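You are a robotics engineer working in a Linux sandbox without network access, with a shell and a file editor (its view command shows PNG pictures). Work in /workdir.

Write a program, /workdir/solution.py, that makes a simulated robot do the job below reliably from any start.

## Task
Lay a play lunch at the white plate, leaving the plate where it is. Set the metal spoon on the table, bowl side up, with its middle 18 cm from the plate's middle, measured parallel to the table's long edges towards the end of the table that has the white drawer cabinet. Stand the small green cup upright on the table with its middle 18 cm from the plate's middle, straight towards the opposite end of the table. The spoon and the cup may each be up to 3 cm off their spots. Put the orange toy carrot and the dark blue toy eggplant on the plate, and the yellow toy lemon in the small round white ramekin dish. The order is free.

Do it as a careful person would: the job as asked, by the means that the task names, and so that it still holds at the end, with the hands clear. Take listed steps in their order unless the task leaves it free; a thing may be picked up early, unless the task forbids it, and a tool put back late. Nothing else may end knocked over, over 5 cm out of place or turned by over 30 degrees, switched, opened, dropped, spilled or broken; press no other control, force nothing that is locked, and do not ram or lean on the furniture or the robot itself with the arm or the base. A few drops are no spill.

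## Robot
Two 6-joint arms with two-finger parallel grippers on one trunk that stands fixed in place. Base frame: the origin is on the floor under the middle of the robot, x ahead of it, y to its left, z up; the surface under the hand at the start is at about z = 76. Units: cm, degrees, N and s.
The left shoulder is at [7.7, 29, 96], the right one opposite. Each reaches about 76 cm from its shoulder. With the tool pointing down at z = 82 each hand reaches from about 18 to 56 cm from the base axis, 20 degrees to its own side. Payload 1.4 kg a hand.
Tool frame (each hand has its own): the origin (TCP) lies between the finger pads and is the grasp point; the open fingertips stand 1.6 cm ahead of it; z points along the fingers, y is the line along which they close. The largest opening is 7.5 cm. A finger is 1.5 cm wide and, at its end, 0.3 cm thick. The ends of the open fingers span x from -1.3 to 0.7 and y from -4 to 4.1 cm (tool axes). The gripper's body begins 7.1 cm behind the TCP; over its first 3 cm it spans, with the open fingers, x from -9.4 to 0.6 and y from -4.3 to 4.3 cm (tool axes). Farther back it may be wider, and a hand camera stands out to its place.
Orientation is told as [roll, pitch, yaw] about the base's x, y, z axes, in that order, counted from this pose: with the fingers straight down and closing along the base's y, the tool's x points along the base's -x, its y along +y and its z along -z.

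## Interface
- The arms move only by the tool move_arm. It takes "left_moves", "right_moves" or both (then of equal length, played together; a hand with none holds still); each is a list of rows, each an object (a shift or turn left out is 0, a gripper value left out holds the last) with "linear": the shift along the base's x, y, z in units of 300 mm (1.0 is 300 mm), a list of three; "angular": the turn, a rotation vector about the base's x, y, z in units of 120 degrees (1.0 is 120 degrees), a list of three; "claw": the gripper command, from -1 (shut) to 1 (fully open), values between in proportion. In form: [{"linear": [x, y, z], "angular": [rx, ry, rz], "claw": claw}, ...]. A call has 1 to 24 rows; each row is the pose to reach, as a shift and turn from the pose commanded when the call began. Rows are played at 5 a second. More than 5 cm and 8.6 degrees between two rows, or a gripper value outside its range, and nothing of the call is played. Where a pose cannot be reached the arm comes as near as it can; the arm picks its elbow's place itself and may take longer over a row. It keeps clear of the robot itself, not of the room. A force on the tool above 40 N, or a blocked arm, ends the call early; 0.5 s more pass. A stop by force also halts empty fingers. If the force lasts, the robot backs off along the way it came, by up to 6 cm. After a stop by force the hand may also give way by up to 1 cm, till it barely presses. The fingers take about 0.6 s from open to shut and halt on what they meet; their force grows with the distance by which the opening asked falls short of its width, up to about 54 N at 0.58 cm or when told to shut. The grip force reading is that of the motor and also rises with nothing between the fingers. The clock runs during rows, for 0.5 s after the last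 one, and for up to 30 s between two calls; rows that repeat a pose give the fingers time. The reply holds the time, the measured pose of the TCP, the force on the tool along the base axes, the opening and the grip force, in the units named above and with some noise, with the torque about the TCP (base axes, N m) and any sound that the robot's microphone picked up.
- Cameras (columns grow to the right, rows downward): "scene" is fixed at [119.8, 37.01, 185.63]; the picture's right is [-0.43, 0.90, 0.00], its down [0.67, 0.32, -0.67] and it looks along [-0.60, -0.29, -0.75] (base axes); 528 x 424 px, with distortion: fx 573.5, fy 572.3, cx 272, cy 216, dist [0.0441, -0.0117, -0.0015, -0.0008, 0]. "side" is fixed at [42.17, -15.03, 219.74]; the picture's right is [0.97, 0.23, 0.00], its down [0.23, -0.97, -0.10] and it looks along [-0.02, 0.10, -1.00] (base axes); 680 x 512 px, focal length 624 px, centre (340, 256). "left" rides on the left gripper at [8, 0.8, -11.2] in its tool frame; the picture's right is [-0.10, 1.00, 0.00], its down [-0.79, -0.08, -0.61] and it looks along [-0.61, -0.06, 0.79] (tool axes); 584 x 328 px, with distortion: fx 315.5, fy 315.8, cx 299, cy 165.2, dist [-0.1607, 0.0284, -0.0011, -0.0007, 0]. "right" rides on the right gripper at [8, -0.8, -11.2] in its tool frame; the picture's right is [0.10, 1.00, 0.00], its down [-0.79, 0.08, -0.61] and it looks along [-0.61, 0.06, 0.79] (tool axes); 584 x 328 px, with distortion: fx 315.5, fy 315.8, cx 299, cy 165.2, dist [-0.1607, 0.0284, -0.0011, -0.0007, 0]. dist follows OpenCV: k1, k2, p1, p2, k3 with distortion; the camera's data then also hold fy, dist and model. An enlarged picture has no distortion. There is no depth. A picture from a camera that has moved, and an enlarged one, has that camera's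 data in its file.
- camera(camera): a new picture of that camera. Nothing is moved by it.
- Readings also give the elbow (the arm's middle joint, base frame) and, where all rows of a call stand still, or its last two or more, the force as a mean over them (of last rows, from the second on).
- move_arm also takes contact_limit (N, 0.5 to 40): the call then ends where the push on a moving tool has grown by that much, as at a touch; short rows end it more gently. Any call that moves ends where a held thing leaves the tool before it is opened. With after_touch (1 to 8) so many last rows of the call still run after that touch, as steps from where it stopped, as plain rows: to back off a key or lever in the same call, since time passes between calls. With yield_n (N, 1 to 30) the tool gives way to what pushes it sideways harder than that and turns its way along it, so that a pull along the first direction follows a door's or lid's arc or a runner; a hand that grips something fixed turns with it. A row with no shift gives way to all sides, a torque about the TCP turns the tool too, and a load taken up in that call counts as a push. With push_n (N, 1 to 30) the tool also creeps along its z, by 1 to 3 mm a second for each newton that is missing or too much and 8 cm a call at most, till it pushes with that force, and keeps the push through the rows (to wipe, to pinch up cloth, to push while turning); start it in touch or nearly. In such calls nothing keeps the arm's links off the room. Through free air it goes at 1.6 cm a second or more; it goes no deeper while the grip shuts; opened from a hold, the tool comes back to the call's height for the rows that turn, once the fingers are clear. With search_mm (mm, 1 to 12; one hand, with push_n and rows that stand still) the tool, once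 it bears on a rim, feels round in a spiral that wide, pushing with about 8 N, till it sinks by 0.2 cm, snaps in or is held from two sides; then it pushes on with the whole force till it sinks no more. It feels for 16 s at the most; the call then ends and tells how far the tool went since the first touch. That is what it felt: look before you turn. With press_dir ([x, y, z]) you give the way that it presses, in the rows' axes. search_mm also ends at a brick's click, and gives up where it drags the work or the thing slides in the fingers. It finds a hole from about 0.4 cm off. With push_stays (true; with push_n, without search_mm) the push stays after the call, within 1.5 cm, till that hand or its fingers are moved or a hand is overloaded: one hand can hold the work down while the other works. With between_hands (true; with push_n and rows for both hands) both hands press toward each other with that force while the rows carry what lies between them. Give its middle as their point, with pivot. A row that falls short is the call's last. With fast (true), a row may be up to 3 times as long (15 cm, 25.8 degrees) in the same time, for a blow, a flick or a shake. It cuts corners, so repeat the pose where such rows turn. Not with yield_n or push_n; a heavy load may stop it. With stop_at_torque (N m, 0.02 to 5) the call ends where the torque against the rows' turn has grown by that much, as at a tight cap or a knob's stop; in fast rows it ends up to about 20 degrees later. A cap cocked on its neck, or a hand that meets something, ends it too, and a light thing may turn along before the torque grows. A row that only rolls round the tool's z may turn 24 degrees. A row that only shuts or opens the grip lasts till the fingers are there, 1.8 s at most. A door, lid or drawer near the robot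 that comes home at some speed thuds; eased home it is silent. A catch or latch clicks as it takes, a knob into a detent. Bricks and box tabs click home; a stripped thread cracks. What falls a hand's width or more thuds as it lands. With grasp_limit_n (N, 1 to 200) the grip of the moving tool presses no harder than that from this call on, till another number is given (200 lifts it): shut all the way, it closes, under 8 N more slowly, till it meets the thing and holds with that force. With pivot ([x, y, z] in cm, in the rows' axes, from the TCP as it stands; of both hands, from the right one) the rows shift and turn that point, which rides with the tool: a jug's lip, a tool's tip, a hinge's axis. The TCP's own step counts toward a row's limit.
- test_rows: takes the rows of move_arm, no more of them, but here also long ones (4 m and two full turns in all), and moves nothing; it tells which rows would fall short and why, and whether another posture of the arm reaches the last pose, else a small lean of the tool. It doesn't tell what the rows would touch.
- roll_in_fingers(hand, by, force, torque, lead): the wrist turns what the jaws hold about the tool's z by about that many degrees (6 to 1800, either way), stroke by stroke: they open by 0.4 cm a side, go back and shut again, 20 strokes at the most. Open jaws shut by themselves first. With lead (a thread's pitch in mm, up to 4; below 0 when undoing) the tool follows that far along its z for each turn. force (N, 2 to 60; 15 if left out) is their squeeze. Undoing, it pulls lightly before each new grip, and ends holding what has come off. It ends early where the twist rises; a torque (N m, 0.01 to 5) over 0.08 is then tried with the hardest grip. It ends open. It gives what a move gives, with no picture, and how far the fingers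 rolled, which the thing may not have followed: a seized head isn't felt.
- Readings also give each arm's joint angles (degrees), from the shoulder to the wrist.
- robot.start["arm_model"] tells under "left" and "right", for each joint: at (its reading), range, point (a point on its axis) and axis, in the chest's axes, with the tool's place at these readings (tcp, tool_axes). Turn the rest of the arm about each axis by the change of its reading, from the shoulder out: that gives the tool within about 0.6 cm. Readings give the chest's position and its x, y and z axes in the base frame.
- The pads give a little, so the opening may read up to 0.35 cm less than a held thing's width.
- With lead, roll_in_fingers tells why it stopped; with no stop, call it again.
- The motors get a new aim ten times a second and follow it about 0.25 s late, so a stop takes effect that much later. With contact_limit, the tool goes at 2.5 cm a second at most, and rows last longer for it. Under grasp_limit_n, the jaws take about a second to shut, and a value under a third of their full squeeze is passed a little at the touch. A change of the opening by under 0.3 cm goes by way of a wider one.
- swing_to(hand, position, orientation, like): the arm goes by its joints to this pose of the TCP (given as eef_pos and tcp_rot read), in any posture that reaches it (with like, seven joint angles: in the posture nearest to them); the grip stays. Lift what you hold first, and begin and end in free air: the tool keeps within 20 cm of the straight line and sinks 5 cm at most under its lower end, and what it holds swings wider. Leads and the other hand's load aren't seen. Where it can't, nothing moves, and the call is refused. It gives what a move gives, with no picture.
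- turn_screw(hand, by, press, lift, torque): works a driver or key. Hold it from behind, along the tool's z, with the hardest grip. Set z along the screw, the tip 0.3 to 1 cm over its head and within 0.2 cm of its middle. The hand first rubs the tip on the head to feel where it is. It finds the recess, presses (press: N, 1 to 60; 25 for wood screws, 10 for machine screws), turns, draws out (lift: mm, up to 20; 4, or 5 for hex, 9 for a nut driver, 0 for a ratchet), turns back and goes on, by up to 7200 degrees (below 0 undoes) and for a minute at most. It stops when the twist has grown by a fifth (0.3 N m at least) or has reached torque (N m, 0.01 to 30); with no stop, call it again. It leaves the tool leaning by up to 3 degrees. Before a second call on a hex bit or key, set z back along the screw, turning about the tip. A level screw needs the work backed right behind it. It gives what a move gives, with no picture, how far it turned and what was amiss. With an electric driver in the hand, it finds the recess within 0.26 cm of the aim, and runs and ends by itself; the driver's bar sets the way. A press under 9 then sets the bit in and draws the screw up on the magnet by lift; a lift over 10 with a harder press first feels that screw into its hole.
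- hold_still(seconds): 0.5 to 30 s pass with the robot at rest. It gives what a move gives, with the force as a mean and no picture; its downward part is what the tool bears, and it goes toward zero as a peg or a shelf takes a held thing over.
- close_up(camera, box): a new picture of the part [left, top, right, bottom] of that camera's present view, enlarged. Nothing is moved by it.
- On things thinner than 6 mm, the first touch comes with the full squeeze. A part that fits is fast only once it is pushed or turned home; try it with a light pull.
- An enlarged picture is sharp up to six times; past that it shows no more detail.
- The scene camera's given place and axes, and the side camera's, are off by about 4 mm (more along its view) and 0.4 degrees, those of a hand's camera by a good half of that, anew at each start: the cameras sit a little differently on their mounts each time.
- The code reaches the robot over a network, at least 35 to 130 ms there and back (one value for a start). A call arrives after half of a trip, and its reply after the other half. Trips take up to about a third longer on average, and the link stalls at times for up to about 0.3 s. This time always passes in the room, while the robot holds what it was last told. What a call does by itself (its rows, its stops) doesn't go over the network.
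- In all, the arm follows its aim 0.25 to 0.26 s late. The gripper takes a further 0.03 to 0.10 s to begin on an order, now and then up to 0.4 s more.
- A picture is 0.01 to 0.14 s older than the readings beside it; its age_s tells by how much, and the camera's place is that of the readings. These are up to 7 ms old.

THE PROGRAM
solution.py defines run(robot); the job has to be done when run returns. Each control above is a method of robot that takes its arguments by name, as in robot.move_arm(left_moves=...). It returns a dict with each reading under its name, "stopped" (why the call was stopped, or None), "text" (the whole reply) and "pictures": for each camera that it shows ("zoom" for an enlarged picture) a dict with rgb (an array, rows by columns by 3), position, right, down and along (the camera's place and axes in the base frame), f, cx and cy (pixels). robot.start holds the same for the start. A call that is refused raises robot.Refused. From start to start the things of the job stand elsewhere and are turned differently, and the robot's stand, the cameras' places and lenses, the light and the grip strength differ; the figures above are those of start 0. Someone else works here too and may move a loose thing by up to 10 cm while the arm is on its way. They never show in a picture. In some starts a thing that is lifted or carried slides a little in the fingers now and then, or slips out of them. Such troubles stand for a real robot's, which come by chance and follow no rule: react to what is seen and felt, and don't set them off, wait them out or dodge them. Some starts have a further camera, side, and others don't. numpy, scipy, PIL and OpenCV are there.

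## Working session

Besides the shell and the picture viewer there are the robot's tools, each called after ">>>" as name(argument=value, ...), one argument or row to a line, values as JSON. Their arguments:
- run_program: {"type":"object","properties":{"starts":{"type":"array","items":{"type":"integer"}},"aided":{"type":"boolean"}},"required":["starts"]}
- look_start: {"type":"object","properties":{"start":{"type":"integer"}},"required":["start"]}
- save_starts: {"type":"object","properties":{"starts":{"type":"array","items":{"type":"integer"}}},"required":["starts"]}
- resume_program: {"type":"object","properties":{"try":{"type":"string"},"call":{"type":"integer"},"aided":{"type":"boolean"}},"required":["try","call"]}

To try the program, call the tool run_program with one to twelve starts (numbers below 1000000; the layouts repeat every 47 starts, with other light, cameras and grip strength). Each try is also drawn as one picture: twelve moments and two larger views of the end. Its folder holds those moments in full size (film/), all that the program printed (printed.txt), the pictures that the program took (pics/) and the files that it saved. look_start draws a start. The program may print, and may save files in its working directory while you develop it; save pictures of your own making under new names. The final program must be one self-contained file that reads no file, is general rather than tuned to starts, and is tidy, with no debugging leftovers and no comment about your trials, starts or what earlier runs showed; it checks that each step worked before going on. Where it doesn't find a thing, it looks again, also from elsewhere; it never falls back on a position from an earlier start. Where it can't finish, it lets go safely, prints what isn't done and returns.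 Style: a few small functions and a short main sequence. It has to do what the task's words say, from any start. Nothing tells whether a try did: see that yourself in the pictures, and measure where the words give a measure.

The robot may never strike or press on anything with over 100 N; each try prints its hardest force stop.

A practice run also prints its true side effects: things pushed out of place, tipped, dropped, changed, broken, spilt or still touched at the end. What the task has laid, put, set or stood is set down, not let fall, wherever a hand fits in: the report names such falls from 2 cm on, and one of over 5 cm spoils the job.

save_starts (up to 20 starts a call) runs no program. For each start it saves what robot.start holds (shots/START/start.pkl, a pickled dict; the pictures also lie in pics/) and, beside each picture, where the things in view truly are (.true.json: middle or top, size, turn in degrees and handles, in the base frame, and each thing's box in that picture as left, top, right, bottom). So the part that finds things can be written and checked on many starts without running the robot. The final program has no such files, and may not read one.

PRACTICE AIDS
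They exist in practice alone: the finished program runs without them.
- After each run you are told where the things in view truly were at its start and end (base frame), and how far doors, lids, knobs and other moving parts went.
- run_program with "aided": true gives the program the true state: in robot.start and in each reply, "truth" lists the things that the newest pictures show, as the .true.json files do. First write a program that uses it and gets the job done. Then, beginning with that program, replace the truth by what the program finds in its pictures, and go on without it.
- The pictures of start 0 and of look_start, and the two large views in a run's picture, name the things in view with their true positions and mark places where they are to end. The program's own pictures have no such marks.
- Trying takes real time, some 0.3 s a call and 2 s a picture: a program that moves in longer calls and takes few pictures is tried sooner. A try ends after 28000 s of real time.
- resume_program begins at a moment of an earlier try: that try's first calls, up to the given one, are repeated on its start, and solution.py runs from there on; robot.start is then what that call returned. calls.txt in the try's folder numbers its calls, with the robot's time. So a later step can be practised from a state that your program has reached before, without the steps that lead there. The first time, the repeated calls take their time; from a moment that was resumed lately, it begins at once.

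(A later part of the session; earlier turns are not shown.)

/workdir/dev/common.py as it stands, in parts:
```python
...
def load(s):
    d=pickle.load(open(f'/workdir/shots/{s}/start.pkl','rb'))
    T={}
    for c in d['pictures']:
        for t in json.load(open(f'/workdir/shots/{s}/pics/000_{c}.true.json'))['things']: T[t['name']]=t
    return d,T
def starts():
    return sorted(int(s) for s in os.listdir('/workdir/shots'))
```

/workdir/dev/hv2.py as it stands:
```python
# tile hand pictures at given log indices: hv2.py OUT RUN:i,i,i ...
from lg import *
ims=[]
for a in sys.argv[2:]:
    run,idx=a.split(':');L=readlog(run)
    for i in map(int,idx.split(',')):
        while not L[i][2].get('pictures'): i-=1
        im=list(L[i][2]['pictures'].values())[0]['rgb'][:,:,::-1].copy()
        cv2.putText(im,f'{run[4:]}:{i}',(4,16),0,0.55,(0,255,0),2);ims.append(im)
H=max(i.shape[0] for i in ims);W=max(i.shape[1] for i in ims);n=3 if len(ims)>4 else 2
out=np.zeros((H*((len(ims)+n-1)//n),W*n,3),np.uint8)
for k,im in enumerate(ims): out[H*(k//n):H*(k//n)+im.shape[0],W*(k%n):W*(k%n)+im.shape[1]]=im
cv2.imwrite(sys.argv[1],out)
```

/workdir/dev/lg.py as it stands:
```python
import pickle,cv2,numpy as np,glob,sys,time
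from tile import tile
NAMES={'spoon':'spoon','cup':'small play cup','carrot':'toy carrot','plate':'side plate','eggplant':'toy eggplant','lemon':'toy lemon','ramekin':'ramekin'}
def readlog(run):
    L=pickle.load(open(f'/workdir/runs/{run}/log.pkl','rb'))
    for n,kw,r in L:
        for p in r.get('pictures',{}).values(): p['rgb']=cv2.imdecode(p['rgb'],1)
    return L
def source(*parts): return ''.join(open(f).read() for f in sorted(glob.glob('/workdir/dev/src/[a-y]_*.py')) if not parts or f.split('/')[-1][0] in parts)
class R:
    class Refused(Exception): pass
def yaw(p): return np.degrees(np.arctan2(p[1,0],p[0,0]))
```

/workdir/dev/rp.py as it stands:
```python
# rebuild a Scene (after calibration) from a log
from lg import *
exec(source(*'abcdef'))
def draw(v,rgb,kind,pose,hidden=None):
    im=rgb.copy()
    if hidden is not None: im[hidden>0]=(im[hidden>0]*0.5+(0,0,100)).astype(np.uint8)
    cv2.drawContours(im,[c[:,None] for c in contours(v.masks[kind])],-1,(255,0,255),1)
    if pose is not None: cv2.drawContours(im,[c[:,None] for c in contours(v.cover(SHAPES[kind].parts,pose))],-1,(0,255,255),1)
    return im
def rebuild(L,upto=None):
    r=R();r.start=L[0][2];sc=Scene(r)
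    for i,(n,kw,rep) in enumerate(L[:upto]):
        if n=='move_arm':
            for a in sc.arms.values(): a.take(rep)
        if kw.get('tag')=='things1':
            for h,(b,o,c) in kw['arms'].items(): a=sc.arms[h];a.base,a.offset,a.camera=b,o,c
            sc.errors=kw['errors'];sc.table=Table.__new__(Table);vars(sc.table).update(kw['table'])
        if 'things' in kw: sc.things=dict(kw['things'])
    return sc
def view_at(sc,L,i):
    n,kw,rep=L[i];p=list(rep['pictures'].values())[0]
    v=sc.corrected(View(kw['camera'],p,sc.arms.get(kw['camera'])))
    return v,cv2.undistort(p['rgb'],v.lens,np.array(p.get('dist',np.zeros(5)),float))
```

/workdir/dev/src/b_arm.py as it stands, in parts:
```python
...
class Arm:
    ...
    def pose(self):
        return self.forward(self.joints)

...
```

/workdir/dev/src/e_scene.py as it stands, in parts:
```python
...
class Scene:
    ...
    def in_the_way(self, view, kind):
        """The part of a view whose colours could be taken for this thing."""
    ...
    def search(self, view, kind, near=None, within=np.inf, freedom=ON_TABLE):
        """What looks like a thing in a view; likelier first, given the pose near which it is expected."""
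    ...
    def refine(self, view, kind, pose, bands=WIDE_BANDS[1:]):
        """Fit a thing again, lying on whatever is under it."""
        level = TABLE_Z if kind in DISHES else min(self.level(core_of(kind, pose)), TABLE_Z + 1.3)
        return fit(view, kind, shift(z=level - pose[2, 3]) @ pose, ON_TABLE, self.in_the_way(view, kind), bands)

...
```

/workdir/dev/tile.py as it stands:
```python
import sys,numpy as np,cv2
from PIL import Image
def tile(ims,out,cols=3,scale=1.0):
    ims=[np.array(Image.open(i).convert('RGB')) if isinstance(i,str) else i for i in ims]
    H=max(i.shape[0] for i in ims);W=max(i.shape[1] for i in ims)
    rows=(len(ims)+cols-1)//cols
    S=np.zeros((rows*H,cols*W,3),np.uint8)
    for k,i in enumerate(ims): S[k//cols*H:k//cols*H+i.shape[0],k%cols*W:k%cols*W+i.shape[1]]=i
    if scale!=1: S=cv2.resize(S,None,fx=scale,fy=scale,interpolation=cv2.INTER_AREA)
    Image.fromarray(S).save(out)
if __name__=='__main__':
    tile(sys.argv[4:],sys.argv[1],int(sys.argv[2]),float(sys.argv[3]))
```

```bash
cd /workdir/dev; python3 - <<'E'
from lg import *
L=readlog('012_start58')
for i,(n,kw,r) in enumerate(L[:78]): print(i,n,kw.get('camera',''),kw.get('tag',''),np.round(kw['box']) if 'box' in kw else '', end=' | ')
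E
python3 hv2.py /tmp/b.png 012_start58:3,4,72,175
```

```text
0 start    | 1 move_arm    | 2 move_arm    | 3 camera scene   | 4 camera scene   | 5 close_up scene  [292. 140. 422. 244.] | 6 close_up scene  [165. 151. 299. 259.] | 7 close_up scene  [354. 259. 525. 397.] | 8 close_up scene  [354. 288. 465. 377.] | 9 close_up scene  [153. 177. 240. 247.] | 10 close_up scene  [173. 156. 256. 223.] | 11 close_up scene  [294. 295. 407. 385.] | 12 close_up scene  [126. 148. 207. 213.] | 13 close_up scene  [233. 198. 383. 318.] | 14 close_up scene  [210. 175. 352. 289.] | 15 close_up scene  [382. 187. 528. 304.] | 16 move_arm    | 17 camera left   | 18 move_arm    | 19 camera left   | 20 move_arm    | 21 camera left   | 22 move_arm    | 23 camera left   | 24 move_arm    | 25 camera left   | 26 move_arm    | 27 camera left   | 28 move_arm    | 29 camera left   | 30 move_arm    | 31 move_arm    | 32 camera right   | 33 move_arm    | 34 camera right   | 35 move_arm    | 36 camera right   | 37 move_arm    | 38 camera right   | 39 move_arm    | 40 camera right   | 41 move_arm    | 42 camera right   | 43 move_arm    | 44 camera right   | 45 move_arm    | 46 camera right   | 47 move_arm    | 48 note  things1  | 49 camera scene   | 50 close_up scene  [292. 140. 422. 244.] | 51 close_up scene  [163. 152. 298. 259.] | 52 close_up scene  [354. 259. 525. 396.] | 53 close_up scene  [354. 288. 466. 378.] | 54 close_up scene  [153. 177. 241. 247.] | 55 close_up scene  [173. 156. 256. 223.] | 56 close_up scene  [294. 295. 407. 385.] | 57 close_up scene  [126. 148. 207. 213.] | 58 close_up scene  [209. 173. 351. 286.] | 59 close_up scene  [212. 247. 380. 381.] | 60 close_up scene  [382. 187. 528. 305.] | 61 close_up scene  [234. 194. 383. 313.] | 62 note scene look  | 63 move_arm    | 64 camera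 left   | 65 note left look  | 66 move_arm    | 67 camera left   | 68 note left look  | 69 move_arm    | 70 camera left   | 71 note left look  | 72 move_arm    | 73 camera left   | 74 note left look  | 75 move_arm    | 76 test_rows    | 77 note  plan  | 
```

View /tmp/b.png

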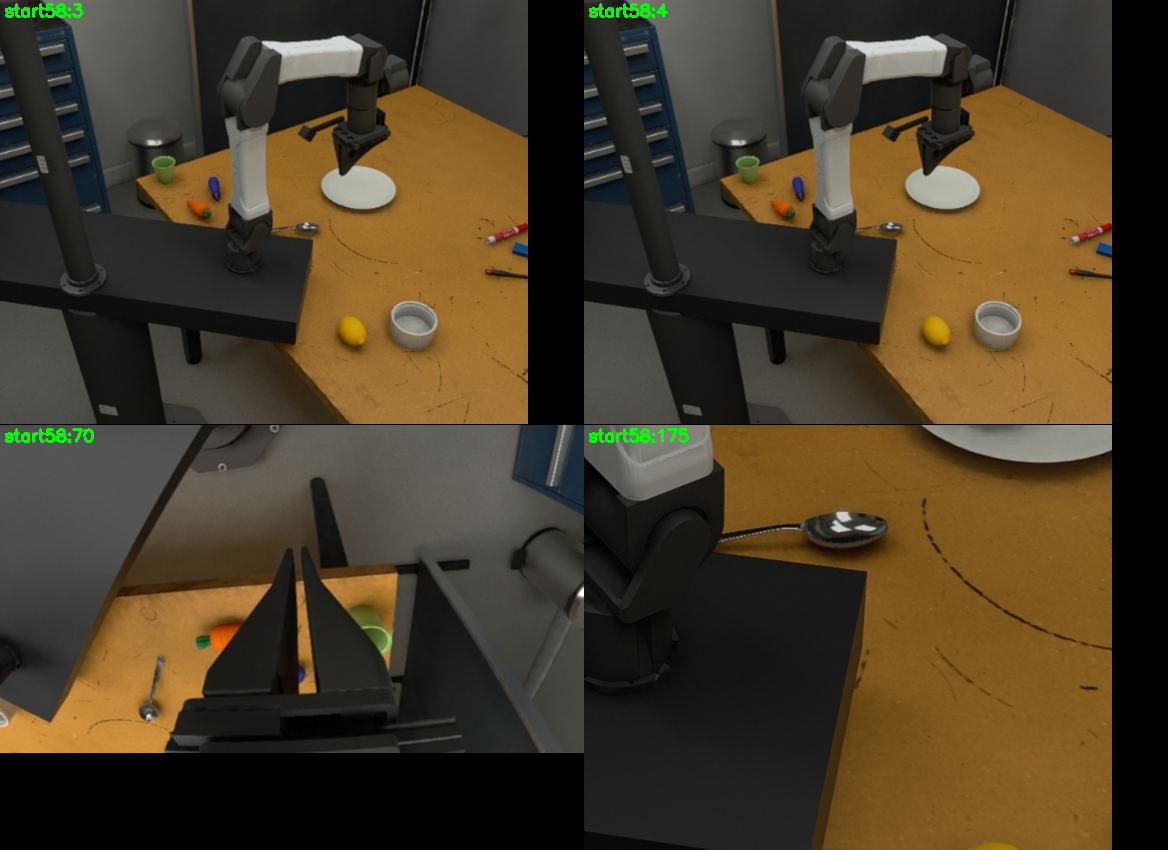

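```bash
cd /workdir/dev; cat > t58.py <<'E'
from rp import *
np.set_printoptions(precision=2,suppress=True,linewidth=200)
L=readlog('012_start58');sc=rebuild(L,49);ims=[]
T={}
for n,kw,r in L[:63]:
    for x in r.get('truth',[]) or []: T[x['name']]=x
for k,p in sc.things.items(): print(k,p[:3,3],round(yaw(p)),T[NAMES[k]]['centre'],T[NAMES[k]]['yaw'])
print(sc.errors, {n:(a.base,a.offset) for n,a in sc.arms.items()})
v,rgb=view_at(sc,L,49)
for kind,idx in (('plate',(50,)),('spoon',(58,59,60,61))):
    S=sc.search(v,kind,sc.things.get(kind));print(kind,[(s.pose[:2,3],round(yaw(s.pose)),round(s.support,2),round(s.visible,2)) for s in S])
    ims.append(draw(v,rgb,kind,S[0].pose if S else None,v.hidden|sc.in_the_way(v,kind)))
    for i in idx:
        c,crgb=view_at(sc,L,i);S=sc.search(c,kind,sc.things.get(kind),20);print(' ',i,[(s.pose[:2,3],round(yaw(s.pose)),round(s.support,2),round(s.visible,2)) for s in S])
        s=sc.refine(c,kind,S[0].pose) if S else None
        if s: print('    ref',s.pose[:2,3],s.support,s.visible)
        if i in (50,58,61): ims.append(draw(c,crgb,kind,s.pose if s else None,c.hidden|sc.in_the_way(c,kind)))
tile(ims,'/tmp/a.png',3)
E
python3 t58.py
```

```text
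ramekin [  1.68 -64.82  76.  ] 3 [2.6, -65.5, 78.3] -172.0
carrot [ 32.13 -11.35  76.  ] -133 [32.8, -11.8, 78.0] -133.0
eggplant [ 41.09 -13.56  76.  ] 23 [41.9, -13.8, 77.6] 23.0
lemon [ -2.42 -53.15  76.  ] 38 [-1.6, -53.8, 78.5] -141.0
cup [44.38  1.3  76.  ] -19 [45.4, 1.3, 79.0] -41.0
spoon [ 21.42 -41.59  76.  ] -2 [29.0, -34.1, 76.9] -75.0
{'scene': array([ 0.02,  0.1 , -0.15, -0.17, -0.01,  0.04,  0.  ,  0.  ,  0.  ,  0.  ,  0.  ,  0.  ,  0.56,  0.22, -0.27])} {'left': (array([ 6.59, 30.31, 95.74]), array([-0.42,  0.11,  0.1 ,  2.52, -1.64,  1.76])), 'right': (array([  6.61, -29.86,  95.73]), array([-0.37,  0.12,  0.12,  4.19,  0.37,  2.03]))}
plate [(array([ 48.33, -51.04]), 4, 0.93, 1.0), (array([ 36.21, -19.08]), 44, 0.29, 0.88), (array([  4.05, -70.78]), -14, 0.14, 1.0)]
  50 []
spoon [(array([ 19.73, -41.63]), -1, 0.78, 0.57), (array([ 28.17, -33.67]), -78, 0.74, 0.64), (array([ 32.81, -87.42]), 89, 0.36, 0.92)]
  58 [(array([ 21.43, -41.6 ]), -2, 0.61, 0.75)]
    ref [ 21.43 -41.6 ] 0.6080691642651297 0.7527114967462039
  59 []
  60 []
  61 [(array([ 23.1 , -41.49]), 8, 0.38, 1.0)]
    ref [ 23.12 -41.54] 0.3761467889908257 1.0
```

View /tmp/a.png

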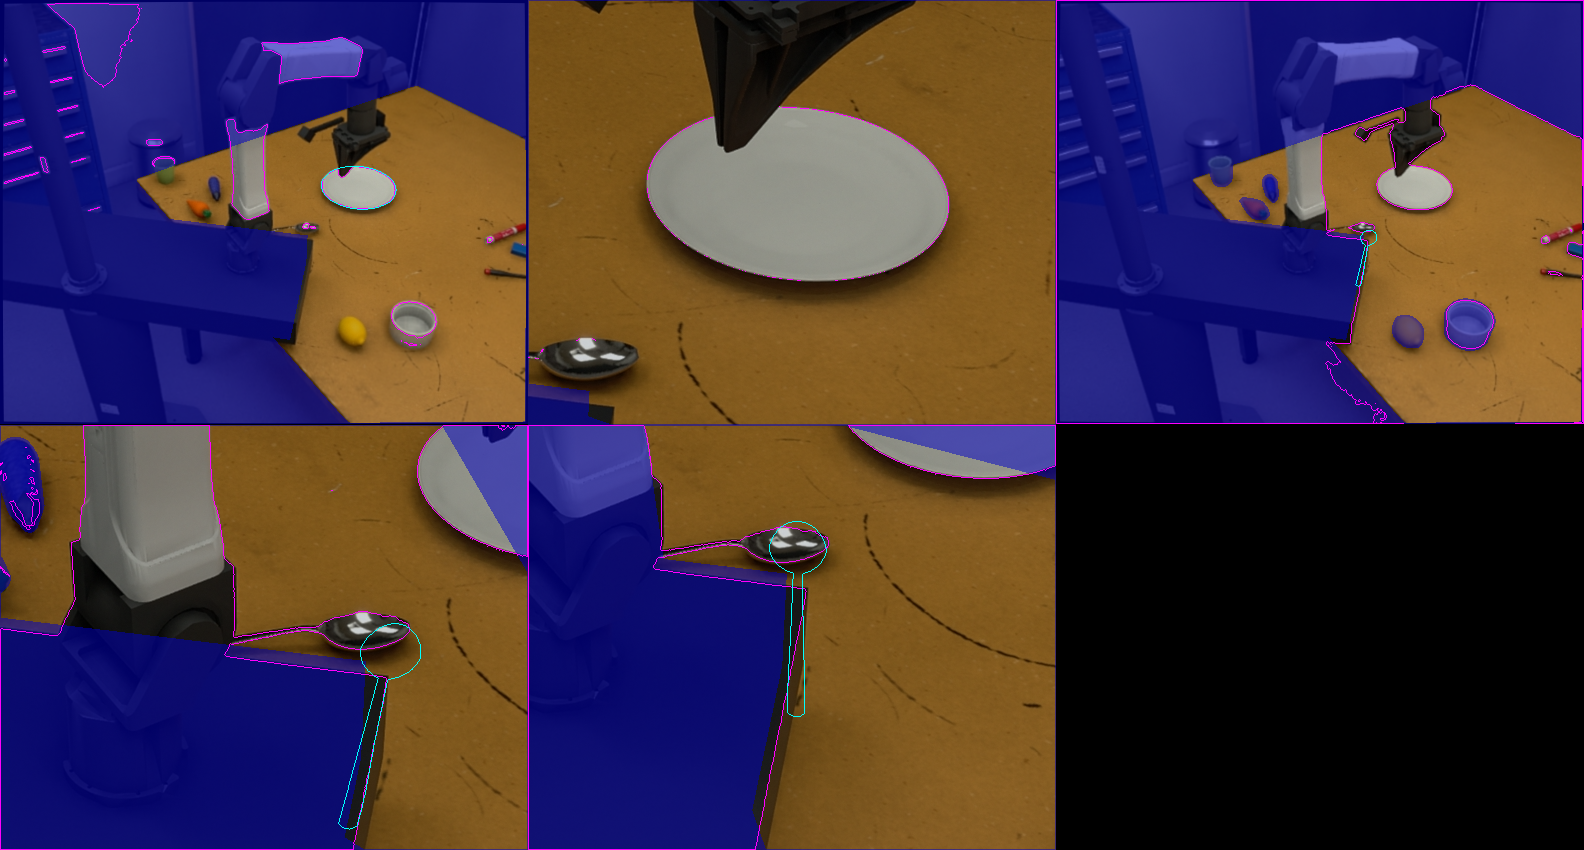

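```bash
cd /workdir/dev; cat > t58b.py <<'E'
from rp import *
np.set_printoptions(precision=2,suppress=True,linewidth=200)
L=readlog('012_start58');sc=rebuild(L,49);ims=[]
c,crgb=view_at(sc,L,50)
m=c.masks['plate'];print(m.sum())
image=cv2.GaussianBlur(crgb.astype(np.float32),(0,0),0.7)
hue,saturation,value=cv2.split(cv2.cvtColor(image,cv2.COLOR_RGB2HSV))
woody=((abs(hue-33)<9)&(abs(saturation-0.6)<0.22)&(value>0.45*np.percentile(value,90)))
print(woody.sum(),np.median(image[woody],0),image[200,280],image[350,300],hue[350,300],saturation[350,300])
ims=[np.dstack([m*255]*3),np.dstack([woody.astype(np.uint8)*255]*3),np.dstack([c.masks['table']*255]*3)]
for i in (194,198):
    kw=L[i][1];s=rebuild(L,i);v,rgb=view_at(s,L,i-1);ims.append(draw(v,rgb,kw['kind'],kw['pose'],v.hidden|s.in_the_way(v,kw['kind'])))
for i in range(203,215):
    if L[i][0]=='close_up': print(i,np.round(L[i][1]['box']))
tile(ims,'/tmp/a.png',3)
E
python3 t58b.py
```

```text
396
154030 [125.29  86.52  27.78] [148.4  149.61 139.49] [133.41  91.97  34.18] 34.943375 0.74379754
203 [163. 152. 297. 260.]
204 [354. 258. 525. 395.]
205 [295. 138. 425. 242.]
206 [354. 288. 466. 378.]
207 [312. 161. 396. 229.]
208 [309. 149. 391. 214.]
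209 [294. 295. 407. 385.]
210 [126. 148. 207. 213.]
211 [209. 173. 351. 286.]
212 [212. 247. 380. 381.]
213 [382. 187. 528. 305.]
214 [233. 198. 383. 319.]
```

View /tmp/a.png

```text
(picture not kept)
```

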